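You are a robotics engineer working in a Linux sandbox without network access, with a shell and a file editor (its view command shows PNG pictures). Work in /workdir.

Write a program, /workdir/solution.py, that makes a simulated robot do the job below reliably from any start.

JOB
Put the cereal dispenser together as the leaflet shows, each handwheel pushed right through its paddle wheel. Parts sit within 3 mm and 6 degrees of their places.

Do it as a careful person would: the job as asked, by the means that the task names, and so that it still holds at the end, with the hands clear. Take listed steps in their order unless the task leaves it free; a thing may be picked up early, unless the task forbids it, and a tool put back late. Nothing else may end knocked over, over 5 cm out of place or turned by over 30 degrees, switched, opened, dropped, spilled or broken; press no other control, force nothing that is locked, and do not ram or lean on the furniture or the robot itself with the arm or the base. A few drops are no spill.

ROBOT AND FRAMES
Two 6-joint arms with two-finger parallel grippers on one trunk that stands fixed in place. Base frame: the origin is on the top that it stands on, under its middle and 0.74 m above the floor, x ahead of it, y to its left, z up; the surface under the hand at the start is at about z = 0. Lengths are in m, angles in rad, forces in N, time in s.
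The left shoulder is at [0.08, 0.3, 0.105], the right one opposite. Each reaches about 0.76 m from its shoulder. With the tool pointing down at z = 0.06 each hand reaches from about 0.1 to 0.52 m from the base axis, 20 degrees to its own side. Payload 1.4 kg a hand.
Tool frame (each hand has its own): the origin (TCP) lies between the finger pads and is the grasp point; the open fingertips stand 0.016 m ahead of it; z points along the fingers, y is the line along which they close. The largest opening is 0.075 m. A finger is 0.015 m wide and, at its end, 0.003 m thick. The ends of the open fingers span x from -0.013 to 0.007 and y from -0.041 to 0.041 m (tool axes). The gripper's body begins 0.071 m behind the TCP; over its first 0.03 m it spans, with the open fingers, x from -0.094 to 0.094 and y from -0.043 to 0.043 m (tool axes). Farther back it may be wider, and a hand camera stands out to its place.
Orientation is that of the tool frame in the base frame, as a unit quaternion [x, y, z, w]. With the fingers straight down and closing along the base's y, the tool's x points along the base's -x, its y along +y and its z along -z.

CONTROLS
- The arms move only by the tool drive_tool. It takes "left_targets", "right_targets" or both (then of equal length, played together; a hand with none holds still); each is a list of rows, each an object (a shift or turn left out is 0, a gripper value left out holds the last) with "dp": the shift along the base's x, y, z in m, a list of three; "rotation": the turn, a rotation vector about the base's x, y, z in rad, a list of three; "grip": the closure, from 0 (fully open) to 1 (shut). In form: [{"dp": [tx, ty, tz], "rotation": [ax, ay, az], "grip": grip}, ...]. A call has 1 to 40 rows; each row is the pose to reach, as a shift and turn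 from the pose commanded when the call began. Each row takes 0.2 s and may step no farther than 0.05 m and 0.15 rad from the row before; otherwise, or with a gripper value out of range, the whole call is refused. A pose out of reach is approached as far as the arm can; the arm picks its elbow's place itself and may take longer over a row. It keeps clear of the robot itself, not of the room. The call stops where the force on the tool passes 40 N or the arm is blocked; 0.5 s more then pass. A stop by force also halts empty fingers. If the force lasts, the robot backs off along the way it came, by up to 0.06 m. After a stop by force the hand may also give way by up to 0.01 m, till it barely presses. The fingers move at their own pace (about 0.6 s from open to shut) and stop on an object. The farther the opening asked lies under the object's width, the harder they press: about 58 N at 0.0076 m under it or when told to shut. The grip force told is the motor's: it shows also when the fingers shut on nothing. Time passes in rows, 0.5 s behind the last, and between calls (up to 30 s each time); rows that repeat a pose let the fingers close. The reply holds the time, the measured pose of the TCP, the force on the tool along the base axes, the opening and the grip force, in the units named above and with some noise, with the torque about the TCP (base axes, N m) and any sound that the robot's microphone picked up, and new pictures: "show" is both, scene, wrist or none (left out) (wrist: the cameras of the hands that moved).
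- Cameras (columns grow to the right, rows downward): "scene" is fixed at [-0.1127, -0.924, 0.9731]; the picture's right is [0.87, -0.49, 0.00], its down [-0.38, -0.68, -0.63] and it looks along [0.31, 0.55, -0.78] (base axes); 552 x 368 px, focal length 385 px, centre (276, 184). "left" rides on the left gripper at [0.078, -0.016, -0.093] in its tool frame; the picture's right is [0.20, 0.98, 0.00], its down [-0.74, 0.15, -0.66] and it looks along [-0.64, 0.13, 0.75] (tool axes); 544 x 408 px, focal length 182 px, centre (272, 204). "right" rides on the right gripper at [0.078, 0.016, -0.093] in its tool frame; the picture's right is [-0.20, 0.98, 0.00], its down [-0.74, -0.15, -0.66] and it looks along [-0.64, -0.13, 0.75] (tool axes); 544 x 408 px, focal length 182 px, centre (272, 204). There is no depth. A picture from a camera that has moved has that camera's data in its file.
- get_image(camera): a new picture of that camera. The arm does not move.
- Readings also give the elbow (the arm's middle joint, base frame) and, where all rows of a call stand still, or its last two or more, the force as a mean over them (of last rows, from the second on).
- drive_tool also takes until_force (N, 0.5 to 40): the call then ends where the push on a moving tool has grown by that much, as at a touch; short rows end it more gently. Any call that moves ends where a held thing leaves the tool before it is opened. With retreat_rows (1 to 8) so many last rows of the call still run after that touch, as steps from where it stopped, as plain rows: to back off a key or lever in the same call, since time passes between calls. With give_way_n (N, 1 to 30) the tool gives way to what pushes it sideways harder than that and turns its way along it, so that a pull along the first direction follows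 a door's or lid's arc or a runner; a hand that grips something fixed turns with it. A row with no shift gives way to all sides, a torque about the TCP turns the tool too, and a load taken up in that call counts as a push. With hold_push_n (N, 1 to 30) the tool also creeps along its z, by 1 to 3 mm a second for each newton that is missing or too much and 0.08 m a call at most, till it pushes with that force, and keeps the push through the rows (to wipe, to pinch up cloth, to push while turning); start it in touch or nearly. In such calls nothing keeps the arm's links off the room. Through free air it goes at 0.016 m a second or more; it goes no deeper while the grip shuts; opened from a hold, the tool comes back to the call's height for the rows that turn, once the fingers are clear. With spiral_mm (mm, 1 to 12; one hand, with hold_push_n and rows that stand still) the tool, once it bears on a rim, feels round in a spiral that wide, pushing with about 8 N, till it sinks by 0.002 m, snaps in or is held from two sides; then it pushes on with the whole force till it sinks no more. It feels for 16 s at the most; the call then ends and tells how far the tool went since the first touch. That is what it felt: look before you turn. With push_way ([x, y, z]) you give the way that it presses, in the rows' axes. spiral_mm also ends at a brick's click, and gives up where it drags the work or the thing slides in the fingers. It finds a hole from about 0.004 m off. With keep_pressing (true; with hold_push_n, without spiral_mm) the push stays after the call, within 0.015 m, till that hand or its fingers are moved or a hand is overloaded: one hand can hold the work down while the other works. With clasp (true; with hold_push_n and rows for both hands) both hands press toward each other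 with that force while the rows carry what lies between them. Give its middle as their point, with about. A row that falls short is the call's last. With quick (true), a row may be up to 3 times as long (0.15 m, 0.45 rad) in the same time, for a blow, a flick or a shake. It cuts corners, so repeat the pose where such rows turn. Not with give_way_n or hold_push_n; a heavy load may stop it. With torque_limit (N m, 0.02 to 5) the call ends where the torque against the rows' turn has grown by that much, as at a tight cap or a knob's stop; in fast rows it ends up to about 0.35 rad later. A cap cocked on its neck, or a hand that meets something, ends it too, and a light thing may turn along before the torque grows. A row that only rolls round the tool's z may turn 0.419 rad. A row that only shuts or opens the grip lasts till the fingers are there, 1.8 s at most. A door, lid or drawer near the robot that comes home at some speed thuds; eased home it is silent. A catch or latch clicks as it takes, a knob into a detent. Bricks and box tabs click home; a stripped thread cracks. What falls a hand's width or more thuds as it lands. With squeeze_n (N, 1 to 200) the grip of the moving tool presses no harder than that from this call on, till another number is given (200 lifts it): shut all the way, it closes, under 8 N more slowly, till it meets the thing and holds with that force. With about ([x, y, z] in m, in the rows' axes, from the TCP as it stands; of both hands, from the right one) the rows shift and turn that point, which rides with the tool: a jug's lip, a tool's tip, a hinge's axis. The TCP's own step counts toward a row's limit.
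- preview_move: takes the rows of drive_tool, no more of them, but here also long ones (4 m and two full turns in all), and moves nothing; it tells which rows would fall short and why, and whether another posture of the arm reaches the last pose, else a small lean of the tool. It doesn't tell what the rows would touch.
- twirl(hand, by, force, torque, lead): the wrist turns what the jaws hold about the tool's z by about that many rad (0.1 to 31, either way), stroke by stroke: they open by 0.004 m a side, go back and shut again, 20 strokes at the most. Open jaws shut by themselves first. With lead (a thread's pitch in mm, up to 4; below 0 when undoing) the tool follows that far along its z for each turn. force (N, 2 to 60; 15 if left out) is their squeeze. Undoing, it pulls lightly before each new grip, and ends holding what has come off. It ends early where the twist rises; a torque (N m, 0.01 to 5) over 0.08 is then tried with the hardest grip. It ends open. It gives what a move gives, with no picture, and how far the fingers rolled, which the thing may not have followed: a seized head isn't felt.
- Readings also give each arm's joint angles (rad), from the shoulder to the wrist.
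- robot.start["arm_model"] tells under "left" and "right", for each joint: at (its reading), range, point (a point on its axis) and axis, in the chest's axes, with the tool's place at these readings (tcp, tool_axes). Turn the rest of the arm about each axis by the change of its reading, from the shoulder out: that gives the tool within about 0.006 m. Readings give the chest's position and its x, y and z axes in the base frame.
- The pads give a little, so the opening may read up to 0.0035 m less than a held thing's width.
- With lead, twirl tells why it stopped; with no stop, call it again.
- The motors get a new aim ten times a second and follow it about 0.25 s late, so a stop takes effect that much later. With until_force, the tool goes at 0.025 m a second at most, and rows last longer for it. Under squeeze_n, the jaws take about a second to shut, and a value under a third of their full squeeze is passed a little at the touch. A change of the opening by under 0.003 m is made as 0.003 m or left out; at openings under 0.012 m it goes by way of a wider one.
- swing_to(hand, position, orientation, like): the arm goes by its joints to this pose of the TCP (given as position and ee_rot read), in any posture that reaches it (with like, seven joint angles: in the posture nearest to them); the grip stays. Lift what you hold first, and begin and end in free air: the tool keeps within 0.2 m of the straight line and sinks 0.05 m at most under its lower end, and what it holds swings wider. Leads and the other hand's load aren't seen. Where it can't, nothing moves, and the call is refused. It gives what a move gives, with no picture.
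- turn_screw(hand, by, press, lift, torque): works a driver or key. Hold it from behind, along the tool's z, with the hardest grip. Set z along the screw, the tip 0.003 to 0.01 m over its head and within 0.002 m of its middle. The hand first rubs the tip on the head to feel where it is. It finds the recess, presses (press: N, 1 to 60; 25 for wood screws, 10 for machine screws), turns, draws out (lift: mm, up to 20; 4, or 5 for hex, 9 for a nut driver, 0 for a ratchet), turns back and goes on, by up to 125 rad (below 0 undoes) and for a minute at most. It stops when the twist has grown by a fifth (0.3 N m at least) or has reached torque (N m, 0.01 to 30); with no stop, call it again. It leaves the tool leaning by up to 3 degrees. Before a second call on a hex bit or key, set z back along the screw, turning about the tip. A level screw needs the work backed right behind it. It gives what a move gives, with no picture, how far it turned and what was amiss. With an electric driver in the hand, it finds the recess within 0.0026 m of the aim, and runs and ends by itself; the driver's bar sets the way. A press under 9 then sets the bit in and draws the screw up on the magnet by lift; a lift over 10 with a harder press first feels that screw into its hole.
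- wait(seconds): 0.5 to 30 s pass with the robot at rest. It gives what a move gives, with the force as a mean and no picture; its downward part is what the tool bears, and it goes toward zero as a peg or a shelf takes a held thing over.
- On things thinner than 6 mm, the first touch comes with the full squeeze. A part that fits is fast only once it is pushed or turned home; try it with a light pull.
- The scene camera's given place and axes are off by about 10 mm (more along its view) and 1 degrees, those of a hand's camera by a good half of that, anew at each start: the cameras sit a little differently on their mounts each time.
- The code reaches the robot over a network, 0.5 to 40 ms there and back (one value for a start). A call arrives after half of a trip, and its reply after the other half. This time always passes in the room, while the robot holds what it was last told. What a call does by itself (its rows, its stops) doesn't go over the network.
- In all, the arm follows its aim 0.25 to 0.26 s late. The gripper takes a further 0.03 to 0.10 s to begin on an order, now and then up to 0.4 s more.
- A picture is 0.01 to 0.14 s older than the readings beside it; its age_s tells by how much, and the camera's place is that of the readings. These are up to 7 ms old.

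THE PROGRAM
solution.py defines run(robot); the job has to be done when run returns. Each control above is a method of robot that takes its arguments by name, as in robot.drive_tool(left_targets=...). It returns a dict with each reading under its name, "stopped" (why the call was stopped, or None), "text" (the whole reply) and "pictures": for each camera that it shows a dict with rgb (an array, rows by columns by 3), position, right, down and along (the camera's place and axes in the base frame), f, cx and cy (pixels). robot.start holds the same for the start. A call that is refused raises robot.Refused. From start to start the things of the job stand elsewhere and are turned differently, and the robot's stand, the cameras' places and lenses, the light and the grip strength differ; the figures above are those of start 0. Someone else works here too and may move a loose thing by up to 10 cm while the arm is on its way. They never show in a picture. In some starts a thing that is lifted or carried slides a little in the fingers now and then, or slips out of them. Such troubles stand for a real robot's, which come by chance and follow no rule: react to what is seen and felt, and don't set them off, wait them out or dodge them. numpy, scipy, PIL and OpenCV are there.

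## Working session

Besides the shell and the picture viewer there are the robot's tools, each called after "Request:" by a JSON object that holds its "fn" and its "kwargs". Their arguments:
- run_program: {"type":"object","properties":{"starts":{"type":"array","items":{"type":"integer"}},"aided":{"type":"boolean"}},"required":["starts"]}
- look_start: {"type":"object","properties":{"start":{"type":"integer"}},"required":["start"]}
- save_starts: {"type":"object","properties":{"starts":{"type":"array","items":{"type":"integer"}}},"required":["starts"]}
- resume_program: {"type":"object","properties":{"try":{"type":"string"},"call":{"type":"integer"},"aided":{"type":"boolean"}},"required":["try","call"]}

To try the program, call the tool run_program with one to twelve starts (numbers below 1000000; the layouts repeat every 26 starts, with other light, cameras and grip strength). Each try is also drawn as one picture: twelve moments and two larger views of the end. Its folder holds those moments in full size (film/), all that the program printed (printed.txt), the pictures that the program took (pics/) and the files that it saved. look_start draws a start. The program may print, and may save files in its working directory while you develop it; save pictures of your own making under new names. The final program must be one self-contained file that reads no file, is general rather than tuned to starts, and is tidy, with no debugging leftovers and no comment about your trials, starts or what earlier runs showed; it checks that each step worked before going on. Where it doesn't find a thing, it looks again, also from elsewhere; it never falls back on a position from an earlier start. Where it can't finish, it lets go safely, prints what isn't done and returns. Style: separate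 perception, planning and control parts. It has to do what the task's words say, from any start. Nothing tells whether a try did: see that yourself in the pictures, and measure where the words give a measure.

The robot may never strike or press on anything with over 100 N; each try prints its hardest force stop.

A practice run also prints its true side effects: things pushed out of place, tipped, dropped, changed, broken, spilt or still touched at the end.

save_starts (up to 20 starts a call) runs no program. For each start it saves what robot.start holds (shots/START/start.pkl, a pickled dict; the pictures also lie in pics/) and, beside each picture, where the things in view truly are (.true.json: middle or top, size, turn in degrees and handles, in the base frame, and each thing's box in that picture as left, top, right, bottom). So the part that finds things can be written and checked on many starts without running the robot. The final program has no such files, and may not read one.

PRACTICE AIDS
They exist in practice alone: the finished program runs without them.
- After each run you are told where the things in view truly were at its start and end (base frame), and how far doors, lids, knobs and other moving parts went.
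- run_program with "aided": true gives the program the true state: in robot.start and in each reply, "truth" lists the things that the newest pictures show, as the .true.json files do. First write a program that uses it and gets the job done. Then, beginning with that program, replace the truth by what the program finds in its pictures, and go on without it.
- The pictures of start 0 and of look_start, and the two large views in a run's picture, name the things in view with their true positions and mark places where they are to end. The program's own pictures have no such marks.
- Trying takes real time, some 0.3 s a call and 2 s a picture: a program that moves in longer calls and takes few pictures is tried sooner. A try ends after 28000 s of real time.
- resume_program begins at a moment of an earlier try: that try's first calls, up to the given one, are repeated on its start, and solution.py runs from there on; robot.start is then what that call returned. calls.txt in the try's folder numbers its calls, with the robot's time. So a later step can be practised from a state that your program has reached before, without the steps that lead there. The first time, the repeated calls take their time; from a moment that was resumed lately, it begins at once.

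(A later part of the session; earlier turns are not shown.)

```bash
cd /workdir; cat src/m_control.py src/p_job.py
```

```text
# ======================================================================================
# Control: moving an arm and its fingers
# ======================================================================================

TREMOR = np.array([1.3, 1.0, -1.0, 1.0, 1.0, 1.0])
ROW_SHIFT, ROW_TURN, MOST_ROWS, STOP_GAP, LIGHTENING = 0.048, 0.145, 40, 1.2 * DEG, 3.0


class Trouble(Exception):
    """Something did not work as planned; the gravity tells how much that speaks against trying it the same way again."""

    gravity = 1.8


class Change(Trouble):
    """A thing has moved or slipped, so the plan no longer holds."""

    gravity = 0.6


class Cramped(Trouble):
    """A row came too near the robot itself, or a joint's stop."""


class DeadEnd(Exception):
    """The job cannot be finished."""


def dead_bands(q):
    """How far each joint's aim has to lead before it moves; shoulder and elbow stick more as they bear more."""
    upper = UPPER_ARM * np.sin(q[..., 1])
    fore = (rot_y(q[..., 1] + q[..., 2] - np.pi / 2) @ FOREARM)[..., 0]
    bands = np.zeros(q.shape) + [0.4, 0.45, 0.75, 1.42, 1.0, 0.78]
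    bands[..., 1] += np.abs(4.5 * upper + 3.0 * fore + 0.1)
    bands[..., 2] += np.abs(2.1 * fore)
    return bands * DEG


def paced(q, durations):
    """Resamples postures so that each step lasts one row; the durations of the given steps are in rows."""
    clock = np.r_[0, np.cumsum(durations + 1e-9)]
    ticks = np.linspace(0, clock[-1], int(np.ceil(clock[-1])) + 1)[1:]
    return np.stack([np.interp(ticks, clock, joint) for joint in q.T], 1)


class Arm:
    """Drives one arm to true poses. Its aim is the posture last commanded, as the motors read it."""

    def __init__(self, robot, world, hand):
        self.robot, self.world, self.hand, self.tool = robot, world, hand, world.tools[hand]
        self.aim, self.reply, self.vigour = self.tool.q.copy(), robot.start, np.ones(6)

    def send(self, rows, grip=None):
        base, poses = tool_pose(self.hand, self.aim), tool_pose(self.hand, rows)
        targets = [{"dp": (pose[:3, 3] - base[:3, 3]).tolist(), "rotation": rot_log(pose[:3, :3] @ base[:3, :3].T).tolist()}
                   for pose in poses]
        if grip is not None:
            targets[0]["grip"] = float(np.clip(1 - grip / WIDEST, 0, 1))
        try:
            self.reply = self.robot.drive_tool(**{self.hand + "_targets": targets})
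        except self.robot.Refused as refusal:
            raise Trouble(f"a move was refused: {refusal}") from refusal
        self.world.note(self.reply)
        self.aim = self.tool.q.copy()
        if self.reply["stopped"]:
            raise Trouble(f"the {self.hand} arm {self.reply['stopped']}")
        if "short by" in self.reply["text"]:
            raise Cramped(f"the {self.hand} arm does not reach there")
        self.aim = rows[-1].copy()

    def readings_for(self, pose):
        """The joints' readings for a true pose. Where a joint is at its stop, the tool leans rather than leave its place."""
        q, error = joints_for(self.hand, pose) - self.tool.misreading(), self.tool.misreading()
        free = (q > LOWER + STOP_GAP) & (q < UPPER - STOP_GAP)
        q = np.clip(q, LOWER + STOP_GAP, UPPER - STOP_GAP)
        for _ in range(0 if free.all() else 4):
            reached, weights = tool_pose(self.hand, q + error), 1 / spread(1, 3)
            slopes = jacobian(self.hand, q + error, reached)[:, free] * weights[:, None]
            q[free] += np.linalg.lstsq(slopes, offset(reached, pose) * weights, rcond=1e-3)[0]
        return q

    def drive(self, rows, grip=None):
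        """Runs through postures, as the motors read them, with more rows where a step is too long."""
        steps, rows = [], np.clip(rows, LOWER + STOP_GAP, UPPER - STOP_GAP)
        for a, b in zip([self.aim, *rows], rows):
            poses = tool_pose(self.hand, np.array([a, b]))
            count = int(max(apart(*poses) / ROW_SHIFT, angle_between(*poses) / ROW_TURN)) + 1
            steps += list(np.linspace(a, b, count + 1)[1:])
        for chunk in np.array_split(np.array(steps), (len(steps) - 1) // MOST_ROWS + 1):
            self.send(chunk, grip)

    def trembling(self, rows, tail, strength=1.0):
        """Adds the small to and fro that frees the joints from their friction, dying away over the tail."""
        sizes = strength * np.r_[np.full(len(rows), 1.65), np.linspace(1.95, 1.05, tail), 0]
        rows = np.concatenate([rows, np.repeat(rows[-1:], tail + 1, 0)])
        return rows + (sizes * (-1) ** np.arange(len(rows)))[:, None] * TREMOR * self.vigour * dead_bands(rows)

    def learn_from_rest(self):
        """In free air and after a tremor the arm should rest where it is aimed; a joint that stuck needs more vigour."""
        errors = self.tool.q - self.aim
        self.vigour = np.clip(self.vigour + 0.15 * ramp(np.abs(errors), 0.25 * DEG, 0.5 * DEG) - 0.03, 0.95, 1.35)
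        self.aim += errors * (0.6 + 0.35 * ramp(np.abs(errors), 1 * DEG, 2.5 * DEG))

    def travel(self, path, body, grip=None, settle=False):
        """Follows true postures, slower where little room is left and toward the ends."""
        q = dense(path, 0.006)
        poses = tool_pose(self.hand, q)
        turns_by = angle_between(poses[1:], poses[:-1])
        strides = np.maximum(apart(poses[1:], poses[:-1]), 0.2 * turns_by)
        gone = np.cumsum(strides)
        speeds = np.minimum(np.clip(0.8 * body.clearance(q[1:]), 0.011, 0.04), 0.01 + 0.6 * np.minimum(gone, gone[-1] - gone))
        rows = paced(q, np.maximum(strides / speeds, np.maximum(turns_by, np.abs(np.diff(q, axis=0)).max(1)) / 0.125))
        lead = 0.8 * dead_bands(rows) * np.tanh(np.diff(rows, axis=0, prepend=q[:1]) / 0.006)
        rows = rows - self.tool.misreading()
        self.drive(np.concatenate([rows + lead, self.trembling(rows[-1:], 7) if settle else rows[-1:] + lead[-1:]]), grip)
        self.aim = np.clip(self.aim, self.tool.q - 3 * DEG, self.tool.q + 3 * DEG)
        if settle:
            self.learn_from_rest()

    def glide(self, targets, step=4 * MM, tail=8, free=True):
        """Moves the tool straight through true poses, freed from friction."""
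        poses = [self.tool.pose()]
        for target in targets:
            start = poses[-1]
            count = int(max(apart(start, target), 0.12 * angle_between(start, target)) / step) + 1
            poses += [blend(start, target, share) for share in np.linspace(0, 1, count + 1)[1:]]
        rows = np.array([self.readings_for(pose) for pose in poses[1:]])
        lead = 0.2 * dead_bands(rows) * np.tanh(np.diff(rows, axis=0, prepend=self.tool.q[None]) / 0.006)
        lead[-1] = 0
        try:
            self.drive(self.trembling(rows + lead, tail))
        except Cramped:
            self.drive(self.trembling(rows[np.argmin(norm(rows - self.aim)):], tail, 0.45))
        if free:
            if apart(self.tool.pose(), poses[-1]) > 6 * MM and norm(self.reply[self.hand + "_contact_force"]) > 12:
                raise Trouble(f"the {self.hand} hand has met something")
            self.learn_from_rest()

    def sweep(self, poses):
        """Leads the tool through true poses that lie close together, one for each row."""
        self.drive(self.trembling(joints_for(self.hand, poses) - self.tool.misreading(), 2))

    def haul(self, path):
        """Moves the tool along true poses against a drag, aiming ahead by what the soft joints give, and lifting a little."""
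        lead, rise, k = np.zeros(6), 0.0, 0
        for _ in range(len(path) + 18):
            self.drive(np.linspace(self.aim, self.readings_for(shifted(path[k], rise * UP)) + lead, 4)[1:])
            force, behind = self.reply[self.hand + "_contact_force"], apart(self.tool.pose(), path[k])
            lead = np.clip(lead + 0.8 * (self.readings_for(path[k]) - self.tool.q), -30 * DEG, 30 * DEG)
            rise += 0.6 * MM * (force[2] + LIGHTENING)
            if (k == len(path) - 1 and behind < 5 * MM) or norm(force) > 30:
                break
            k = min(k + (behind < 0.012), len(path) - 1)

    def relax(self):
        count = int(np.abs(self.aim - self.tool.q).max() / (3 * DEG)) + 1
        self.drive(np.linspace(self.aim, self.tool.q, count + 1)[1:])

    def grip(self, opening):
        self.send(self.aim[None], opening)


# ======================================================================================
# The job: looking round, moving one part after the other, and coping with troubles
# ======================================================================================

SURVEY = {"left": (-55, -10), "right": (65, 25, -25, -70)}
WHOLE_TABLE = np.mgrid[0.08:0.5:0.05, -0.85:0.36:0.05, 0.02:1].reshape(3, -1).T
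MOST_STEPS, MOST_IMPASSES, DOUBTFUL = 70, 3, 0.95


def overview(hand, azimuth):
    """A tool pose near the shoulder from which the camera sees much of the table."""
    return tool_pose(hand, posture(hand, azimuth * DEG, np.array(0.17), np.array(0.205), 20 * DEG))


class Job:
    def __init__(self, robot):
        self.world = World(robot.start)
        self.eyes = Eyes(robot, self.world)
        self.hands = {name: Hand(robot, self.world, self.eyes, name) for name in SIDES}
        self.planner, self.shaken, self.impasses = None, [], 0
        for camera in ("scene", "left", "right"):
            self.eyes.study(camera, robot.start["pictures"][camera])

    def survey(self):
        for hand in self.hands.values():
            hand.rise()
        for name, azimuths in SURVEY.items():
            for k, azimuth in enumerate(azimuths):
                self.hands[name].go(overview(name, azimuth), WIDEST * (1 - k % 2 * 0.6))
                self.hands[name].look()
            self.hands[name].park()
        self.eyes.look("scene")
        self.search()
        self.world.drop_spares()
        self.world.rests = [(part.pose() @ at(0, 28, -7), (16, 7, 10)) for part in self.world.known() if "handwheel" in part.name]
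        self.planner = Planner(self.world)

    def look_from(self, candidates, visited, watched=()):
        """Looks from the first of the lookouts that a hand gets to."""
        for _, name, pose in candidates[:3]:
            visited.append((name, pose))
            with suppress(Trouble):
                self.hands[other(name)].park()
                self.hands[name].go(pose, WIDEST)
                return self.hands[name].look(watched).fits
        return {}

    def search(self):
        """Looks from one place after another for the parts whose places are not known."""
        visited = []
        for count in range(1, 15):
            if not self.world.missing():
                break
            nearness = [np.exp(-(norm((WHOLE_TABLE - part.middle())[:, :2]) / (0.06 if part.known else 0.12)) ** 2)
                        for part in self.world.missing() if part.pose()[:2, 3].any()]
            odds = sum(near / (near.sum() + 0.1) for near in nearness) + np.full(len(WHOLE_TABLE), 0.25 / len(WHOLE_TABLE))
            self.look_from(lookouts(self.world, WHOLE_TABLE, odds, visited), visited)
            if count % 4 == 0:
                self.eyes.look("scene")

    def inspect(self, seats, visited):
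        """Looks at seated parts from where they show best. Tells which of them showed."""
        parts = [seat.part for seat in seats]
        near = lookouts(self.world, np.array([part.middle() for part in parts]), np.ones(len(parts)), visited)[:40]
        shown = lambda entry: entry[0] * np.minimum(self.eyes.would_show(*entry[1:], parts), 120).sum()
        return set(self.look_from(sorted(near, key=shown, reverse=True), visited, parts))

    def verify(self, seat, shown):
        """Looks at a seated part from one side after another, and reopens the seat if two views show it to be off."""
        part, visited, good, bad = seat.part, [], 0, 0
        for looks_left in range(4, -1, -1):
            if shown:
                off = seat.fault() > DOUBTFUL
                good, bad = good + (not off), bad + off
            if bad > 1 or good >= seat.views + bad or not looks_left:
                break
            shown = part in self.inspect([seat], visited)
        part.suspect, seat.sound = False, bad <= min(good, 1)
        if not shown and part.misses > 2:
            self.world.lose(part)
            raise Change(f"the {part.name} is not in its place")
        if not seat.sound and part.times_moved < MOST_MOVES:
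            part.unseat()
            raise Change(f"the {part.name} does not sit right")

    def bed_in(self, seat):
        """Pushes a part to and fro, so that an edge that has stayed on a rail drops off it. Tells whether it then showed."""
        shown = False
        for lengthwise in (False, True, False):
            for name, path in self.planner.nudges(seat, lengthwise)[:1]:
                with suppress(Trouble):
                    self.hands[other(name)].park()
                    shown = self.hands[name].nudge(seat, path)
        return shown

    def carry_out(self, move):
        hand, part, hold = self.hands[move.put.hand], move.part, move.take
        self.hands[other(hand.name)].park()
        try:
            if not part.held():
                hand.take(part, move.take)
            hold = move.put
            put = move.put if part is self.planner.stand else self.planner.as_held(move)
            if put is None:
                raise Trouble(f"the {part.name} cannot be put there as it is held")
            part.relabel(put.tool @ part.local, put.place.pose)
            shown = hand.put(part, put, move.seat)
        except Trouble as trouble:
            self.world.setbacks.append((hold, trouble.gravity))
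            raise
        part.times_moved += 1
        if move.seat:
            if move.seat.shallow:
                self.shaken = [seat for seat in self.planner.seats if "handwheel" in seat.part.name and seat.taken()]
            self.verify(move.seat, self.bed_in(move.seat) if move.seat.railed else shown)
        elif apart(part.pose(), put.place.pose) > 0.03:
            self.world.setbacks.append((move.put, Trouble.gravity))

    def recover(self):
        """After a trouble, finds out whether the hands still have what they held."""
        for part in self.world.held():
            hand = self.hands[part.parent.hand]
            hand.look([part])
            hand.look([part])
            if hand.is_empty():
                self.world.lose(part)
            elif part is self.planner.stand:
                with suppress(Trouble):
                    hand.let_go(part, None)
        self.eyes.look("scene")

    def push_handwheels(self):
        """Gives the handwheels a last push, as the work above them shakes them outward."""
        while self.shaken:
            seat = self.shaken.pop()
            for name, touch in islice(self.planner.pushes(seat), 1):
                self.hands[other(name)].park()
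                self.hands[name].push_again(seat, touch)

    def last_check(self):
        """Looks over the whole dispenser, and again at each part on its outside that seems to have shifted."""
        seats, visited, shown = self.planner.seats, [], set()
        for _ in range(3):
            shown |= self.inspect([seat for seat in seats if seat.part not in shown and seat.part.name != "paddle wheel"] or seats, visited)
        for seat in seats:
            if "lid" in seat.part.name or "handwheel" in seat.part.name:
                self.verify(seat, seat.part in shown)

    def has_fallen_in(self, seat):
        """Looks whether a part that is nowhere on the table has fallen into its seat."""
        part, visited = seat.part, []
        part.sit(seat.support.part, seat.local, 2 * seat.play)
        if not any(part in self.inspect([seat], visited) for _ in range(3)):
            self.world.lose(part)
        return part.known

    def look_afresh(self, seats):
        """With no move in sight, distrusts what is believed of the loose parts, and most that of the next one."""
        self.impasses += 1
        if self.impasses > MOST_IMPASSES or self.world.held():
            raise DeadEnd(f"the hands find no way to put the {seats[0].part.name} in")
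        if self.planner.stand.known and not seats[0].part.known and self.has_fallen_in(seats[0]):
            self.verify(seats[0], self.bed_in(seats[0]) if seats[0].railed else True)
            return
        for seat in seats:
            seat.part.sightings = 0
        self.world.forget(seats[0].part)
        self.eyes.look("scene")

    def step(self):
        """Does the next thing that is to be done. Tells whether there was one."""
        if not self.world.held():
            self.search()
            for seat in self.planner.seats:
                if seat.part.suspect and seat.taken():
                    self.verify(seat, False)
        if not self.planner.open_seats():
            self.push_handwheels()
            self.last_check()
            return False
        move = self.planner.next_move()
        if move is None:
            self.look_afresh(self.planner.open_seats())
        else:
            self.carry_out(move)
        return True

    def assemble(self):
        self.survey()
        for _ in range(MOST_STEPS):
            try:
                if not self.step():
                    return
            except Trouble as trouble:
                print(f"Trying again, as {trouble}.")
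                self.recover()
        raise DeadEnd("too many attempts have failed")

    def finish(self):
        """Lays down what is still held, takes the hands away, has a last look and tells what is not done."""
        for _ in range(3):
            for part in self.world.held():
                move = next(filter(self.planner.has_routes, self.planner.lay_down(part)), None)
                if move:
                    with suppress(Trouble):
                        self.carry_out(move)
        for hand in self.hands.values():
            with suppress(Trouble):
                hand.park()
        if self.planner is None:
            print("Not done: nothing has been put together.")
            return
        with suppress(Trouble):
            self.hands["left"].go(overview("left", -70), WIDEST)
            self.hands["left"].look()
        undone = [seat.part.name for seat in self.planner.seats if not (seat.taken() and seat.sound)]
        print(f"Not done, or not in its place: {', '.join(undone)}." if undone else "The dispenser is put together.")


def run(robot):
    job = Job(robot)
    try:
        job.assemble()
    except (DeadEnd, Trouble) as reason:
        print(f"Stopping, as {reason}.")
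    finally:
        job.finish()
```

```bash
cd /workdir; cat src/d_parts.py; cat tools/hwa.py tools/hwt.py tools/dev.py
```

```text
# ======================================================================================
# The parts: how they look, lie and may be held
# ======================================================================================

def turns(rotate, count):
    return turned(rotate(np.arange(count) * 2 * np.pi / count))


class Grasp:
    """The tool's pose in a part's axes, with the width gripped and the opening to come in with.

    A grasp that is only planned keeps the full margins; one that has been made needs just a share of them.
    """

    def __init__(self, pose, width, opening, cost=0.0, margins=1.0):
        self.pose, self.width, self.opening, self.cost, self.margins = pose, width, opening, cost, margins

    def release(self):
        return min(self.opening, self.width + 13 * MM)


def pinches(spot, depth, width, opening, leans, best_lean=0, cost=0.0):
    """Grasps that close along the spot's y, with the fingertips that far below it, at each lean."""
    tip = np.array([(6, 0, 16), (-3, 0, 16), (-11, 0, 11), (-29, 0, -11), (-65, 0, -51)])
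    found = []
    for lean in leans:
        rotation = rot_y(-lean * DEG) @ FINGERS_DOWN
        height = -depth - (tip @ rotation.T)[:, 2].min()
        back = -(rotation @ [-1, 0, 16 - min(depth / 2, 8)])[0]
        found.append(Grasp(spot @ at(back, 0, height, rotation), width * MM, opening * MM, cost + ((lean - best_lean) / 40) ** 2))
    return found


class Kind:
    """What alike parts share.

    Lies are the poses in which such a part rests on the table, the usual one first; marks are spots of a known colour.
    The fingers may come at it slanted sideways by one of the slants; it then tips up as they close. Rescues are
    further grasps for a part that has fallen over.
    """

    def __init__(self, shape, symmetries, lies, grasps, marks=None, slants=(0,), rescues=()):
        self.shape, self.symmetries, self.lies, self.grasps, self.rescues = shape, symmetries, lies, grasps, rescues
        self.slants, self.skin = slants, shape.skin()
        corners = shape.triangles.reshape(-1, 3)
        self.middle = (corners.min(0) + corners.max(0)) / 2
        self.radius = norm(corners - self.middle).max()
        self.marks = marks or [(shape.colour, self.middle)]

    def nearest_lie(self, pose):
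        lies = np.concatenate([lie @ self.symmetries for lie in self.lies])
        return lies[np.argmax(lies[:, 2, :3] @ pose[2, :3])]

    def level(self, pose):
        """The resting pose nearest to a pose."""
        lie = self.nearest_lie(pose)
        turn = pose[:3, :3] @ lie[:3, :3].T
        flat = rot_z(np.arctan2(turn[1, 0] - turn[0, 1], turn[0, 0] + turn[1, 1]))
        return frame(np.r_[pose[:2, 3], lie[2, 3]], flat @ lie[:3, :3])

    def tipped(self, pose):
        return np.max(pose[..., 2, :3] @ (self.lies[0] @ self.symmetries)[:, 2, :3].T) < 0.7

    def grasps_at(self, pose):
        return [*self.grasps, *self.rescues] if self.tipped(pose) else self.grasps

    def slants_at(self, pose):
        return np.array((0, -8, 8, -16, 16) if self.tipped(pose) else self.slants) * DEG

    def headings(self, lie, step):
        """The turns on the table that make a difference to a part that lies like this."""
        alike = np.sum((lie @ self.symmetries @ inverse(lie))[:, 2, 2] > 0.999)
        return np.arange(0, 2 * np.pi / alike - 1e-6, step)


ACROSS = turned(rot_z(np.pi / 2))
WINDOW_X, PIN_X, HOLE_Z, KNOB_RADIUS, KNOB_FACE = 60, 128, 51, 17, -42.3


def stand_kind():
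    s = Shape("steel")
    s.block(139.7, 62.1, 3.7, 16, bevel=2.8)
    s.keep_clear(140, 62, 0, 20)
    for side in (-1, 1):
        s.block(8.6, 29, 16, 109.4, at(side * PIN_X), caps=(0, 1), unseen=(0,), bevel=0.8)
        s.loft([(circle(4.9, 12), 109.4), (circle(4.9, 12), 130)], at(side * PIN_X), caps=(0, 1), round_sides=True,
               unseen=(0,), bevel=2)
        s.block(89.4, 1.35, 16, 19.8, at(0, side * 43), caps=(0, 1))
        s.block(1.35, 29.4, 16, 19.8, at(side * 103), caps=(0, 1))
        s.block(27.9, 6.3, 5.1, 16.15, at(side * WINDOW_X, -56), colour="green" if side > 0 else "orange")
        s.keep_clear(8.5, 28.5, 18, 110, side * PIN_X)
        s.keep_clear(5, 5, 110, 130, side * PIN_X)
    grasps = [g for side in (-1, 1) for turn in turns(rot_z, 2)
              for g in pinches(at(side * PIN_X, 0, 109.5) @ ACROSS @ turn, 35, 17.2, 45, range(-30, 51, 10))]
    marks = [("orange", np.array([-WINDOW_X, -56, 16]) * MM), ("green", np.array([WINDOW_X, -56, 16]) * MM)]
    return Kind(s, turns(rot_z, 1), [at()], grasps, marks)


def tray_kind():
    s = Shape("black")
    outer, inner = square(100, 39.9, 7.1), square(97.6, 37.5, 4.7)
    s.loft([(outer, 0), (outer, 20), (inner, 20), (inner, 2.5)], round_sides=True, soft=(0, 1, 2), unseen=(3,), bevel=(7.5, 1.1, 1.1, 0))
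    s.keep_clear(100, 40, 0, 2.5)
    s.keep_walls_clear(100, 40, 2.5, 20)
    grasps = [g for turn in turns(rot_z, 2) for x in (0, -15, 15, -45, 45)
              for g in pinches(at(x, 38.8, 20) @ turn, 10.5, 2.5, 30, range(-40, 41, 10), 0, (x / 30) ** 2)]
    grasps += [g for turn in turns(rot_z, 2)
               for g in pinches(at(98.5, 0, 20) @ ACROSS @ turn, 10.5, 2.5, 30, range(-30, 41, 10), 0, 1.5)]
    return Kind(s, turns(rot_z, 2), [at()], grasps, slants=(0, -8, 8, -16, 16))


def bridge_kind():
    s = Shape("black")
    edge = [(-140, -22), (-96, -22), (-96, -36), (-24, -36), (-24, -18), (24, -18), (24, -36), (96, -36), (96, -22), (140, -22)]
    outline = np.array(edge + [(-x, -y) for x, y in edge])
    s.loft([(outline, -5.8), (outline, 5.8)], solid=False)
    for facing in (-1, 1):
        s.plate(24, 18, 6 * facing, facing=facing)
        for side in (-1, 1):
            s.plate(22, 22, 6 * facing, at(side * 118), facing)
            s.mark(circle(5.5, 12), at(side * PIN_X, 0, 6 * facing, rot_x((1 - facing) * np.pi / 2)))
            for bar in (-1, 1):
                s.plate(36, 6.9, 6 * facing, at(side * WINDOW_X, bar * 29.1), facing)
                s.plate(6.9, 22.2, 6 * facing, at(side * WINDOW_X + bar * 29.1), facing)
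    for side in (-1, 1):
        s.loft([(square(22.2, 22.2), 5.8), (square(22.2, 22.2), -5.8)], at(side * WINDOW_X), caps=(1, -1), solid=False)
        s.keep_clear(36, 36, -6, 6, side * WINDOW_X)
        s.keep_clear(22, 22, -6, 6, side * 118)
    s.keep_clear(24, 18, -6, 6)
    symmetries = np.concatenate([turns(rot_z, 2), turns(rot_z, 2) @ turned(rot_x(np.pi))])
    return Kind(s, symmetries, [at(z=6)], pinches(at(z=6), 10.5, 36, 58, range(-30, 31, 10), -10),
                slants=(0, -6, 6, -12, 12))


def chute_kind():
    s = Shape("white")
    outer, inner, spout, bore = square(29, 29, 3.7), square(25.9, 25.9, 0.5), square(20.4, 20.4, 1), square(17.5, 17.5, 0.5)
    s.loft([(spout, 0), (spout, 16), (outer, 16), (outer, 66), (inner, 66), (inner, 26), (bore, 16), (bore, 0)],
           caps=(0, 0), round_sides=True, unseen=(1, 5, 6))
    for side in (-1, 1):
        s.mark(circle(4.5, 12), at(0, side * 29, HOLE_Z, rot_x(-side * np.pi / 2)))
    s.keep_walls_clear(29, 29, 16, 66)
    s.keep_clear(21, 21, 0, 16)
    grasps = [g for turn in turns(rot_z, 4)[:2] for g in pinches(at(z=66) @ turn, 22, 58, 75, [*range(-60, 61, 10), 90], 5)]
    grasps += [g for turn in turns(rot_z, 4)[:2] for flip in turns(rot_z, 2)
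               for g in pinches(turn @ at(0, 27.5, 66) @ flip, 14, 3.1, 28, range(-20, 21, 10), 0, 2.0)]
    on_side = at(0, 33, 29, rot_x(90 * DEG))
    return Kind(s, turns(rot_z, 2), [at(), on_side, on_side @ ACROSS], grasps)


def paddle_kind():
    s = Shape("red")
    s.loft([(circle(7.3, 12), -25.3), (circle(7.3, 12), 25.3)], ALONG_Y, round_sides=True)
    for turn in turns(rot_z, 6):
        s.block(6.75, 1.1, -19.25, 19.25, ALONG_Y @ turn @ at(14.05))
    for side in (-1, 1):
        s.mark(circle(4.4, 12), at(0, side * 25.3, 0, rot_x(-side * np.pi / 2)))
    s.keep_clear(12, 25, -19, 19)
    s.keep_clear(21, 19, -3, 3)
    symmetries = np.concatenate([turns(rot_y, 6), turns(rot_y, 6) @ turned(rot_z(np.pi))])
    return Kind(s, symmetries, [at(z=18.7), at(0, 0, 26, rot_x(63 * DEG))],
                pinches(at(z=18.5) @ ACROSS, 11, 22.7, 40, range(-40, 51, 10), 0))


def handwheel_kind(colour):
    s = Shape(colour)
    s.loft([(circle(KNOB_RADIUS), KNOB_FACE), (circle(KNOB_RADIUS), -21.4)], ALONG_Y, round_sides=True, bevel=2.6)
    s.loft([(circle(7, 12), -21.4), (circle(7, 12), -18.7)], ALONG_Y, caps=(0, 1), round_sides=True, unseen=(0,))
    s.loft([(circle(4.07, 12), -18.7), (circle(4.07, 12), 39), (circle(2.7, 12), 42.5)], ALONG_Y, caps=(0, 1),
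           round_sides=True, soft=(1, 2), colour="steel")
    s.keep_clear(15, 11, -15, 15, 0, -32)
    s.keep_clear(4, 32, -4, 4, 0, 10.5)
    grasps = [g for turn in turns(rot_z, 2)
              for g in pinches(at(0, -34, 5) @ ACROSS @ turn, 11, 34.4, 56, range(-30, 51, 10), 0)]
    lies = [at(z=KNOB_RADIUS), at(0, 0, -KNOB_FACE, rot_x(90 * DEG))]
    return Kind(s, turns(rot_y, 24), lies, grasps, [(colour, np.array([0, -32, 0]) * MM)])


def hopper_kind():
    s = Shape("haze", clear=True)
    s.loft([(square(half, half), z) for half, z in ((25.5, 0), (25.5, 11.8), (47.5, 39.5), (47.5, 130), (44.6, 130))], caps=(0, 0))
    s.keep_walls_clear(47.5, 47.5, 30, 130)
    s.keep_clear(28, 28, 0, 30)
    grasps = [g for turn in turns(rot_z, 2) for g in pinches(at(0, 46, 130) @ turn, 24, 2, 30, range(-50, 51, 10), 20)]
    neck = at(25.5, 0, 0, rot_y(90 * DEG))
    rescues = [g for turn in turns(rot_z, 2) for g in pinches(at(0, 46, 130) @ turn @ at(15), 16, 2, 30, (60, 70), 20, 1.0)]
    rescues += pinches(neck @ at(-5), 28, 51, 72, range(-30, 11, 10), 0, 2.5)
    rescues += pinches(neck @ ACROSS @ ACROSS, 28, 51, 72, (20, 30, 40), 40, 2.5)
    return Kind(s, turns(rot_z, 4), [at(), at(0, 65, 47.5, rot_x(90 * DEG))], grasps, rescues=rescues)


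def lid_kind(colour):
    s = Shape(colour)
    plug = square(43.7, 43.7, 3.4)
    s.loft([(plug, 0), (plug, 8.4)], round_sides=True, unseen=(1,), bevel=(1.8, 0))
    s.block(48.3, 48.3, 8.4, 11.1, bevel=0.3)
    s.loft([(circle(9.2), 11.1), (circle(9.5), 23.5), (circle(11.8), 28.2), (circle(11.8), 32)], caps=(0, 1), round_sides=True,
           soft=(1, 2), bevel=(0, 0, 0, 0.8))
    s.keep_clear(48.5, 48.5, 0, 10)
    s.keep_clear(9, 9, 10, 32)
    grasps = [g for turn in turns(rot_z, 24)[:6] for g in pinches(at(z=32) @ turn, 17, 22, 48, range(-50, 51, 10), 20)]
    return Kind(s, turns(rot_z, 4), [at()], grasps, [(colour, np.array([0, 0, 11]) * MM)])


def finger_shape(hand, opening):
    """The fingers as their camera sees them; the carriage and the body only hide."""
    s, half = Shape("finger"), opening / MM / 2
    for side in (-1, 1):
        root = -67 if side == -SIDES[hand] else -61.5
        rings = [(np.array([(6, 0.3), (6, thick), (6 - wide, thick), (6 - wide, hollow)]) + [0, half], z)
                 for z, wide, thick, hollow in ((root, 85, 23.3, 3.2), (-50.5, 71, 23.8, 3.2), (-10.6, 35.4, 7.3, 0.8),
                                                (11, 16.7, 3.3, 0), (16, 8.9, 2.4, -0.2))]
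        s.loft([((ring * [1, side])[::side], z) for ring, z in rings], round_sides=True, soft=(4,), unseen=(0, 1, 2, 3))
    count = len(s.edges)
    s.block(8, 20, -80, -60.5, at(-2, -SIDES[hand] * (half - 17)))
    s.block(20, 14, -80, -60, at(-70, SIDES[hand] * (half + 10)))
    s.block(47, 49, -100, -70, at(-44))
    s.edges, s.outline_only = s.edges[:count], s.outline_only[:count]
    return s
"""hwa.py runs: outcome of each handwheel attempt: depth left after the first stage / home stage"""
import sys,glob,re
tot={}
for d in sum([sorted(glob.glob('/workdir/runs/%s*'%a)) for a in sys.argv[1:]],[]):
    out='';hw=False;last=None;home0=None
    def flush():
        global out,last,home0
        if last:
            k='N%d'%round(last[1]) if last[0]>0 else ('F%.0f'%last[1]); out+=' '+k+('(%.0f)'%home0 if home0 is not None else '')
        last=None;home0=None
    for l in open(d+'/log.txt'):
        w=l.split()
        if len(w)<3: continue
        if w[2]=='MOVE':
            flush(); hw='handwheel' in l and ' seat ' in l
            if hw: out+=' |'+w[3][0]+w[5][0].upper()
        elif hw and w[2].startswith('misfit@'):
            g=int(w[2][7:])
            if g>58: flush()
            else:
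                last=(g,float(w[4]))
                if g==0 and home0 is None: home0=float(w[4])
        elif hw and w[2]=='grip' and last: flush(); out+='+'; hw=False
        elif hw and w[2]=='TROUBLE': flush(); out+=' !'; hw=False
    print(d.split('/')[-1],out[:700])
"""hwt.py run a b: true vs believed handwheel/chute/paddle in the stand frame for looks a..b"""
exec(open('/workdir/tools/dev.py').read())
run,a,b=sys.argv[1],int(sys.argv[2]),int(sys.argv[3]); side=-1 if len(sys.argv)<5 else 1
fs=sorted(glob.glob(f'/workdir/runs/{run}/look_*_[lr]*.pkl'),key=lambda f:int(f.split('_')[-2])); st=None
for f in fs:
    n=int(f.split('_')[-2])
    if n>b: break
    if n<a-15: continue
    W,cam,pic,watched,T=loads(open(f,'rb').read())
    st=next((t for t in T or [] if 'stand' in t['name']),st)
    if n<a or not st: continue
    S=inverse(frame((*st['centre'][:2],0),rot_z(st['yaw']*DEG))); out='%4d'%n; B=inverse(W.named('stand')[0].pose())
    for key in('chute','paddle','handwheel'):
        c=[(carry(S,np.array(t['centre']))/MM,t) for t in T if key in t['name']]; c=[(x,t) for x,t in c if x[2]>100 and x[0]*side>0]
        for x,t in c: out+=' | %s %s y%d t%d z%s'%(key[:2],x.round(1),(t['yaw']-st['yaw']+90)%180-90,t['tilt'],(np.array(t['foot_top_z'])*1000).round().astype(int))
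    for p in W.known():
        m=carry(B,p.middle())/MM
        if 0: out+=' || %s %s'%(p.name[:2],m.round(1))
    print(out)
"""Dev harness: exec'd by solution.py. Logs calls, pictures and checkpoints."""
import os
os.environ['OMP_NUM_THREADS']='1'; os.environ['OPENBLAS_NUM_THREADS']='1'
import sys,pickle,time,json,io,types,copy
sys.path.insert(0,'/workdir/tools')
exec(open('/workdir/tools/dbg.py').read())
import sol
class Rec:
    def __init__(s,robot,n=0): s.r=robot; s.n=n; s.start=robot.start; s.Refused=robot.Refused; s.truth={}; s.T=None; s.t=0; s.last=None
    def __getattr__(s,k):
        if k.startswith('__'): raise AttributeError(k)
        f=getattr(s.r,k)
        def g(**kw):
            r=f(**kw); s.n+=1; s.t=r.get('t',s.t); s.last=r
            if r.get('truth') and r.get('pictures'): s.T=r['truth']
            if k=='drive_tool':
                with open('moves.pkl','ab') as o: pickle.dump((s.n,kw,{a:b for a,b in r.items() if a not in('pictures','truth')}),o)
                if r['stopped'] or 'short' in r['text'] or 'sound' in r['text'].lower(): log('  TEXT',r['stopped'],' | '.join([l for l in r['text'].split('\n') if not l.startswith(('left_','right_','chest','t:','truth','left joints','right joints'))][:3]))
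            return r
        return g
REC=None
World.caution=1.0; Part.sightings=Part.credit=Part.holes_seen=Part.times_moved=0; Part.fallen=Part.belied=Part.suspect=False; Part.home=property(lambda s:s.__dict__.get('home',s.local),lambda s,v:s.__dict__.__setitem__('home',v)); Part.grasp=None; Grasp.margins=1.0
def log(*a):
    with open('log.txt','a') as o: print('%3d %5.0f'%(REC.n,REC.t),*a,file=o)
class P(pickle.Pickler):
    def persistent_id(s,o):
        if isinstance(o,Rec): return 'robot'
        if isinstance(o,Kind): return 'kind:'+KN[id(o)]
KN={}
KINDS={}
def kinds():
    if not KINDS:
        KINDS.update({'stand':stand_kind(),'tray':tray_kind(),'bridge':bridge_kind(),'chute':chute_kind(),'paddle wheel':paddle_kind(),'hopper':hopper_kind()})
        for c in('orange','green'): KINDS[c+' handwheel']=handwheel_kind(c); KINDS[c+' lid']=lid_kind(c)
    return KINDS
class U(pickle.Unpickler):
    def persistent_load(s,p): return REC if p=='robot' else kinds()[p[5:]]
def dumps(o,world):
    KN.update({id(p.kind):p.name for p in world.parts}); b=io.BytesIO(); P(b).dump(o); return b.getvalue()
def loads(b):
    o=U(io.BytesIO(b)).load()
    if isinstance(o,tuple): o[0].__dict__.setdefault('bare_spots',[])
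    if isinstance(o,Job):
        o.world.setbacks=[x if isinstance(x,tuple) else (x,1.8) for x in o.world.__dict__.get('setbacks',[])]
        if hasattr(o,'arms'):
            o.hands={}
            for n,a in o.__dict__.pop('arms').items():
                h=o.hands[n]=Hand.__new__(Hand); h.__dict__.update(world=o.world,eyes=o.eyes,name=n,arm=a,tool=a.tool,gripped=None); a.__dict__.setdefault('vigour',np.ones(6))
        o.__dict__.setdefault('shaken',[]); o.__dict__.setdefault('impasses',0)
        if o.planner:
            o.world.__dict__.setdefault('bare_spots',[])
            for a,b in zip(o.planner.seats,leaflet_seats(o.world)): a.__dict__.update({k:v for k,v in b.__dict__.items() if k not in("part","support") and not(k=='sound' and hasattr(a,k))})
    return o
def checkpoint(job,tag=''):
    for h in job.hands.values(): h.arm.reply={k:v for k,v in h.arm.reply.items() if k!='pictures'}
    v=job.eyes.views; job.eyes.views={}
    open('cp_%d.pkl'%REC.n,'wb').write(dumps(job,job.world)); log('CHECKPOINT',tag); job.eyes.views=v
def short(p): return ''.join(w[:2] for w in p.name.split())
def true_of(p,W):
    T=getattr(REC,'T',None)
    if not T: return None
    REC.truth.update({t['name']:t for t in T if 'stand' in t['name']}); st=REC.truth.get('dispenser stand'); c=[t for t in T if TN.get(t['name'])==p.name]
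    if not c or not st: return None
    S=frame((*st['centre'][:2],0),rot_z(st['yaw']*DEG)); m=carry(inverse(W.named('stand')[0].pose()),p.middle())
    t=min(c,key=lambda t:norm(carry(inverse(S),np.array(t['centre']))-m))
    return carry(inverse(S),np.array(t['centre'])),t,st,m
def truth(p,W):
    r=true_of(p,W)
    if r is None: return ''
    x,t,st,m=r
    return 'T %s yaw %d tilt %d z %s bel %s st %s'%((x/MM).round(1),t['yaw']-st['yaw'],t['tilt'],t['foot_top_z'],((m-x)/MM).round(0),st['centre'][:2])
def wrap(cls,name,after=None,before=None):
    f=getattr(cls,name)
    def g(self,*a,**k):
        if before: before(self,*a,**k)
        r=f(self,*a,**k)
        if after: after(self,r,*a,**k)
        return r
    setattr(cls,name,g)
class Enough(Exception): pass
sol.print=lambda *a,**k: None if str(a[0]).startswith('Trying') else print(*a,**k)
def hook(steps):
    study=Eyes.study
    def study2(self,camera,picture,watched=()):
        T=getattr(REC,'T',None) if REC.n else REC.start.get('truth')
        with open('look_%d_%s.pkl'%(REC.n,camera),'wb') as o: o.write(dumps((self.world,camera,{**picture,'rgb':cv2.imencode('.png',picture['rgb'])[1]},list(watched),T),self.world))
        t=time.time(); tried={}; fol=Sight.follow; known=set(self.world.known())
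        def fol2(s,part,w):
            f=fol(s,part,w); tried[part]=f; return f
        Sight.follow=fol2
        try: s=study(self,camera,picture,watched)
        finally: Sight.follow=fol
        out=''
        for p in self.world.parts:
            f=s.fits.get(p) or tried.get(p)
            if f is not None and (p in watched or f is not tried.get(p) or (p not in s.fits and p.misses)):
                out+=' %s%s %.2f/%d'%('!' if p not in s.fits else '+' if f is not tried.get(p) else '',short(p),f.support,f.size)
            if self.robot is not None and self.world.rests and (p in known)!=p.known: log('FOUND' if p.known else 'LOST',p.name,camera,(p.middle()/MM).round(),truth(p,self.world))
        log(' look',camera,out)
        return s
    Eyes.study=study2
    def gl(self,r,targets,*a,**k):
        e=offset(targets[-1],self.tool.pose()); R=targets[-1][:3,:3]
        log('  glide err',(R@e[:3]/MM).round(1),(R@e[3:]/DEG).round(1),'F',self.reply[self.hand+'_contact_force'])
    wrap(Arm,'glide',gl); wrap(Arm,'haul',gl)
    wrap(Arm,'grip',lambda self,r,o:log('  grip %.0f -> %.1f'%(o/MM,self.tool.opening/MM)))
    wrap(Seat,'misfit',lambda self,r,gap:log('   misfit@%.0f %.1f %.1f'%(gap/MM,r[0]/MM,r[1]/MM),(offset(self.pose_at(gap),self.part.pose())/spread(1,1)).round(1)))
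    wrap(Arm,'sweep',lambda self,r,p:log('  circle',len(p),'F',self.reply[self.hand+'_contact_force']))
    wrap(Job,'verify',None,lambda self,seat,shown:log('  verify',short(seat.part),shown,'%.2f'%seat.fault()))
    def done(self,r,m):
        p=m.part; log('  DONE',p.name,(offset(m.seat.local,p.local)/spread(1,1)).round(1) if m.seat and p.parent else '',truth(p,self.world))
    def mv(self,m):
        REC.move=m; log('MOVE',m.part.name,m.take.hand,'%.1f'%m.cost,'seat' if m.seat else m.put.place.pose[:2,3],joints_for(m.take.hand,m.take.tool)/DEG//1,joints_for(m.put.hand,m.put.tool)/DEG//1,'plan %.0fs'%(time.process_time()-REC.t0))
    wrap(Job,'carry_out',done,mv)
    def st(self):
        checkpoint(self); REC.t0=time.process_time(); REC.steps=getattr(REC,'steps',0)+1 if 'steps' in REC.__dict__ else 1
        if REC.steps>steps: raise Enough()
    wrap(Job,'step',None,st)
    wrap(Hand,'push_again',lambda self,r,seat,hold:log('  PUSHED',seat.part.name),lambda self,seat,hold:log('PUSH',seat.part.name,self.name,joints_for(self.name,hold)/DEG//1))
    def rec(self):
        m=REC.__dict__.get('move'); log('TROUBLE',sys.exc_info()[1],truth(m.part,self.world) if m else '')
    wrap(Job,'recover',None,rec)
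def dev_run(robot,resume=None,steps=99):
    global REC
    hook(steps); REC=Rec(robot,resume[1] if resume else 0)
    if resume:
        job=loads(open(min(glob.glob('/workdir/runs/%s*/cp_%d.pkl'%resume),key=len),'rb').read()); Job.survey=lambda s:None
        job.eyes.views={h:View(pickle.load(open('/workdir/shots/0/start.pkl','rb'))['pictures'][h]) for h in SIDES}
    else: job=Job(REC)
    try:
        try: job.assemble(); log('FINISHED')
        except (DeadEnd,Trouble,robot.Refused) as r: log('STOPPING',r)
        job.finish(); job.eyes.look('scene')
        for s in job.planner.seats if job.planner else ():
            r=true_of(s.part,job.world)
            if r is not None:
                want=carry(s.pose(at()),s.part.kind.middle); log('END',short(s.part),((r[0]-want)/MM).round(1),'yaw',(r[1]['yaw']-r[2]['yaw']+45)%90-45,'tilt',r[1]['tilt'],'bel %.2f'%(s.fault() if s.taken() else 9))
    except Enough: pass
```

```bash
cd /workdir; export OMP_NUM_THREADS=1 OPENBLAS_NUM_THREADS=1; python3 tools/hwa.py 069 070 071 073 | cut -c1-200; awk '$1>=295 && $1<=345' runs/073_start369/log.txt | cut -c1-170
```

```text
069_start321  |oR F-1(-1)+ |gR F3(6) F4(6) F4(6) F4(6) F5(6) F5(6) ! |gR F4(3)+
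069_start323  |oL F-1(-1)+ |gR F1(0)+
069_start325  |oL F1(-0)+ |gR F-1(-1)+
069_start326  |oL F1(2) F58(58) F59(59) F58(58) F58(58) F0(0)+ |gR F-0(-0)+
069_start327  |oL F-1(-1)+ |gR F-2(-2)+
069_start328  |oL F0(-1)+ |gR F-1(-1)+
069_start329  |oL F-1(-2)+ |gR F-1(-1)+
069_start330  |oL F-2(-1)+ |gR F59(59) F58(58) F-1(-1)+
069_start331  |oL F1(0)+ |gR F-1(-1)+
069_start332  |oL F57(57) F58(58) F58(58) F58(58) F58(58) F58(58) ! |oL F-0(-1)+ |gR F0(-0)+
069_start333  |oL F-0(-1)+ |gR F-2(-2)+
069_start335  |oL F-0(-2)+ |gR F59(59) F-1(-1)+
070_start336  |oL F2(2) F59(59) F57(57) F58(58) F58(58) F58(58) ! |oL F1(1) F60(60) F58(58) F58(58) F60(60) F4(2)+ |gR F-0(-0)+
070_start337  |oL F-0(-1) F0(-1)+ |gR F-0(-1)+
070_start338  |oL F-1(-1)+ |gR F-0(-1)+
070_start339  |oL F2(0) F1(2) F4(2)+ |gR F6(6) F7(7) F8(8) F7(8) F7(8) F8(8) ! |gL F1(1)+
070_start340  |oL F0(-1)+ |gR F-0(-1)+
070_start341  |oL F-1(-2)+ |gR F-1(-1)+
070_start343  |oL F-1(-2) F1(-0)+ |gR F59(59) F59(59) F58(58) F58(58) F0(-0)+
070_start344  |oL F3(6) F2(5) F3(5) F2(5) F54(54) F58(58) ! |oL F6(6) F54(54) F57(57) F56(56) F57(57) F57(57) ! |oL F5(6) F5(5) F5(6) F5(6) F1(6) F1(6) ! |oL F1(-0)+ |gR F0(-0)+
070_start345  |oL F-1(-1)+ |gR F2(3)+
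070_start346  |oL F1(0)+ |gR F-0(-1)+
070_start347  |oR F0(0)+ |gR F-0(-0)+
070_start348  |oL F-0(-1)+ |gR F-2(-2)+
071_start349  |oL F2(3)+ |gR F2(2)+
071_start350  |oL F59(59) F60(60) F58(58) F58(58) F58(58) F60(60) ! |oL F2(2)+ |gR F-1(-1)+
071_start351  |oL F60(60) F1(-1)+ |gR F-0(-1)+
071_start352  |oL F1(0)+ |gR F-0(-1)+
071_start353  |oL F-1(-2)+ |gR F0(0)+
071_start354  |oL F-0(-2)+ |gR F60(60) F0(0)+
071_start355  |oL F-0(-2)+ |gR F-0(-1)+
071_start356  |oL F-2(-2)+ |gR F57(57) F0(-0)+
071_start358  |oL F-1(-1)+ |gR F0(-0)+
071_start359  |oL F-0(-0)+ |gR F-0(-1)+
073_start361  |oL F58(58) F-0(-1)+ |gR F-2(-2)+
073_start362  |oL F3(4) F4(5) F58(58) F4(5) F58(58) F58(58) ! |oL F6(4) F4(3) F58(58) F6(4) F57(57) F7(4) ! |oL F5(3) F59(59) F58(58) F58(58) F58(58) F58(58) ! |oL F21(2) F61(61) F62(62) F63(63) F63(6
073_start363  |oL F-0(-3)+ |gR F58(58) F-0(-1)+
073_start365  |oL F3(2)+ |gR F-1(-1)+
073_start366  |oL F0(-1)+ |gR F-2(-3)+
073_start367  |oL F58(58) F0(-1)+ |gR F-0(-1)+
073_start369  |oL F59(59) F-1(6) !
073_start370  |oL F58(58) F58(58) F58(58) F58(58) F58(58) F58(58) ! |oL F-0(-1)+ |gR F-0(-1)+
295   635  look right  pawh 0.43/119
295   635   verify pawh True 0.15
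295   635   DONE paddle wheel [-0.4  0.2  0.1 -0.  -1.6  0.2] T [ 59.3  -1.2 157. ] yaw 1 tilt 90 z [0.138, 0.177] bel [-1.  0.  1.] st [0.295, -0.324]
295   635 CHECKPOINT 
295   635 MOVE orange handwheel left 2.2 seat [  66.   16.  108.   72.   86. -113.] [ 68.  25. 105. -26.  65. -95.] plan 0s
298   649  look left  orha 0.67/89
300   653  look left  orha 0.65/140
301   659   glide err [-1.7 -0.5 -0.4] [ 0.3  0.1 -0. ] F [0.3, -0.5, -0.3]
302   662   glide err [ 0.6 -1.   0. ] [0.  0.  0.1] F [1.0, 0.5, -1.0]
303   664   grip 0 -> 32.6
304   666   glide err [-1.3  0.8 -1. ] [ 0.2  0.1 -0.3] F [-0.5, 0.0, -2.1]
305   666  look left  orha 0.59/136
307   671  look scene  !st 0.23/184 !ch 0.19/67
308   671  look left  st 0.50/173 !ch 0.00/0 orha 0.61/136
310   674  look left  !st 0.28/79 !ch 0.25/36 orha 0.49/136
312   682   glide err [-1.3 -0.2 -3.2] [ 0.2  0.1 -0.1] F [-0.4, -0.6, -2.0]
312   682    misfit@64 3.3 1.3 [ 0.  -1.3 -3.3 -0.1  0.2 -0.1]
313   685   glide err [-0.7 -0.1 -0.7] [0.1 0.  0. ] F [0.2, 0.4, -1.1]
313   685    misfit@64 0.7 0.7 [ 0.  -0.7 -0.8  0.   0.1  0. ]
314   685  look left  !ch 0.00/0 orha 0.48/124
314   685    misfit@64 2.5 -0.5 [ 2.4  0.5 -0.7  0.  -0.1 -0. ]
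315   689   glide err [0.8 0.5 0.9] [-0.  -0.1  0.2] F [-0.8, 2.8, -1.6]
315   689    misfit@64 1.2 -0.8 [-0.5  0.9  1.   0.1 -0.   0.2]
316   691   glide err [ 0.  -0.2  0.6] [-0.1 -0.1  0.1] F [0.1, -0.7, -1.6]
316   691    misfit@65 0.8 -0.0 [ 0.2 -0.   0.7  0.1 -0.1  0.1]
317   691  look left  !ch 0.00/0 orha 0.48/127
317   691    misfit@65 1.7 0.0 [ 1.  -0.1 -1.6  0.3  0.3 -0. ]
318   694   glide err [ 1.1 -1.1 -1.6] [ 0.3 -0.2  0. ] F [0.3, -2.1, -0.1]
318   694    misfit@65 1.7 -1.0 [ 1.2  1.  -1.5  0.2  0.3  0. ]
319   697   glide err [-0.2  1.1 -3.5] [0.4 0.2 0.1] F [1.0, -1.1, -1.5]
319   697    misfit@65 3.9 0.1 [-1.2 -0.  -3.6 -0.1  0.4  0.1]
320   699   glide err [-0.2  0.2 -1.1] [ 0.1  0.2 -0.1] F [-0.7, 2.1, -3.1]
320   699    misfit@65 1.3 0.2 [-0.2 -0.2 -1.2 -0.2  0.1 -0.1]
321   699  look left  !ch 0.00/0 orha 0.48/131
321   699    misfit@65 2.1 0.6 [ 0.1 -0.6 -2.1  0.1  0.3 -0.1]
322   703   glide err [-2.2 -0.4  0. ] [0.  0.1 0.1] F [-0.6, 0.7, -1.3]
322   703    misfit@54 0.5 2.3 [ 0.1 -2.3  0.6 -0.1  0.   0.1]
323   703  look left  !ch 0.00/0 orha 0.46/117
323   703    misfit@54 0.9 4.8 [ 0.4 -4.8  0.8 -0.1  0.  -0.2]
323   703    misfit@0 0.9 58.8 [  0.4 -58.8   0.8  -0.1   0.   -0.2]
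324   705   glide err [ 1.3 -1.3  3.5] [-0.5 -0.  -0.2] F [0.5, -1.0, -1.4]
325   708   glide err [ 0.4 -1.1  2.6] [-0.2  0.2 -0.2] F [0.2, -1.1, -0.7]
325   708    misfit@64 2.8 -0.3 [ 1.3  0.3  2.5 -0.2 -0.2 -0.2]
326   710   glide err [ 0.6  1.2 -1. ] [ 0.1  0.1 -0. ] F [0.8, -1.3, -1.4]
326   710    misfit@64 1.6 -0.7 [-1.1  0.7 -1.1 -0.1  0.1 -0. ]
327   713   glide err [ 0.4  1.7 -1.1] [0.1 0.1 0.2] F [0.0, 0.3, 0.2]
327   713    misfit@64 2.2 -0.6 [-1.8  0.6 -1.1 -0.   0.1  0.2]
328   715   glide err [ 0.7 -1.6  7.4] [-0.9 -0.2  0.2] F [0.7, 2.2, -0.4]
328   715    misfit@65 7.8 -0.5 [ 1.7  0.5  7.6  0.1 -0.9  0.2]
329   718   glide err [-1.  -0.4  1.9] [-0.3 -0.   0. ] F [0.2, 0.3, -0.5]
329   718    misfit@65 2.0 1.0 [ 0.3 -1.   2.   0.  -0.3  0. ]
330   720   glide err [ 0.2 -0.1  0.8] [-0.1 -0.   0. ] F [0.7, 0.3, -1.3]
330   720    misfit@65 0.9 -0.2 [ 0.1  0.2  0.8  0.  -0.1  0. ]
331   720  look left  !ch 0.00/0 orha 0.48/125
331   720    misfit@65 2.3 -1.2 [ 2.4  1.2 -1.3  0.4 -0.1  0.3]
332   723   glide err [ 1.3 -1.4 -2.7] [ 0.1 -0.3  0.1] F [0.5, -3.5, -1.7]
332   723    misfit@65 2.7 -1.2 [ 1.5  1.2 -2.5  0.3  0.   0.1]
333   726   glide err [-0.4 -0.3  1.4] [-0.1 -0.1 -0.2] F [-0.9, -1.3, -1.2]
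333   726    misfit@66 1.6 0.4 [ 0.4 -0.4  1.5  0.1 -0.1 -0.2]
334   726  look left  !ch 0.00/0 orha 0.47/130
334   726    misfit@66 1.5 0.4 [ 1.1 -0.4  0.6  0.3 -0.1 -0.2]
335   730   glide err [-2.8  2.7 -2.1] [ 0.4  0.4 -0. ] F [-1.5, 1.5, -0.8]
335   730    misfit@54 4.5 2.5 [-2.8 -2.5 -3.2 -0.3  0.4 -0. ]
336   730  look left  !ch 0.00/0 orha 0.48/115
336   730    misfit@54 4.4 2.6 [-2.8 -2.5 -3.2 -0.3  0.4 -0. ]
337   738   glide err [-8.3 -3.4 23. ] [-3.4 -1.8 -1.3] F [-2.6, 1.1, 2.1]
337   738    misfit@0 25.5 6.3 [ 3.6 -6.4 24.3  1.4 -3.6 -1.4]
338   742   circle 11 F [-1.5, 3.5, -1.1]
338   742    misfit@0 1.6 -0.5 [-1.6  0.5  1.1 -0.2 -0.1 -0.5]
339   742  look left  !br 0.26/498 !ch 0.27/43 !orha 0.26/26 !ch 0.07/114
339   742    misfit@0 1.6 -0.5 [-1.6  0.5  1.2 -0.2 -0.1 -0.5]
339   742    misfit@0 1.6 -0.5 [-1.6  0.5  1.2 -0.2 -0.1 -0.5]
340   744   glide err [-1.4  2.1 -4.2] [ 0.5  0.6 -0.2] F [-0.1, 0.7, -2.0]
340   744    misfit@0 5.4 -1.2 [-2.2  1.3 -4.6 -0.6  0.6 -0.2]
341   744  look left  !br 0.23/461 !ch 0.27/42 !orha 0.27/28 !ch 0.05/185
341   744    misfit@0 5.4 -1.2 [-2.2  1.3 -4.6 -0.6  0.6 -0.2]
341   744    misfit@0 5.4 -1.2 [-2.2  1.3 -4.6 -0.6  0.6 -0.2]
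342   749   glide err [-1.3  1.9 -6.7] [ 1.   0.4 -0.4] F [0.1, 0.9, -2.1]
343   752   glide err [-1.3  1.3 -4.8] [ 0.8  0.7 -0.2] F [0.6, 1.1, -1.9]
343   752    misfit@64 5.8 1.2 [-1.4 -1.2 -5.3 -0.6  0.9 -0.2]
344   755   glide err [-0.9  1.1 -2.1] [0.3 0.1 0.1] F [-0.2, -0.6, -1.3]
344   755    misfit@64 2.7 0.8 [-1.3 -0.8 -2.2 -0.1  0.3  0.1]
345   757   glide err [-1.3 -0.8  1.7] [-0.3  0.2  0.2] F [-0.3, 0.2, -0.8]
345   757    misfit@64 1.5 1.4 [ 0.6 -1.4  1.6 -0.2 -0.3  0.2]
```

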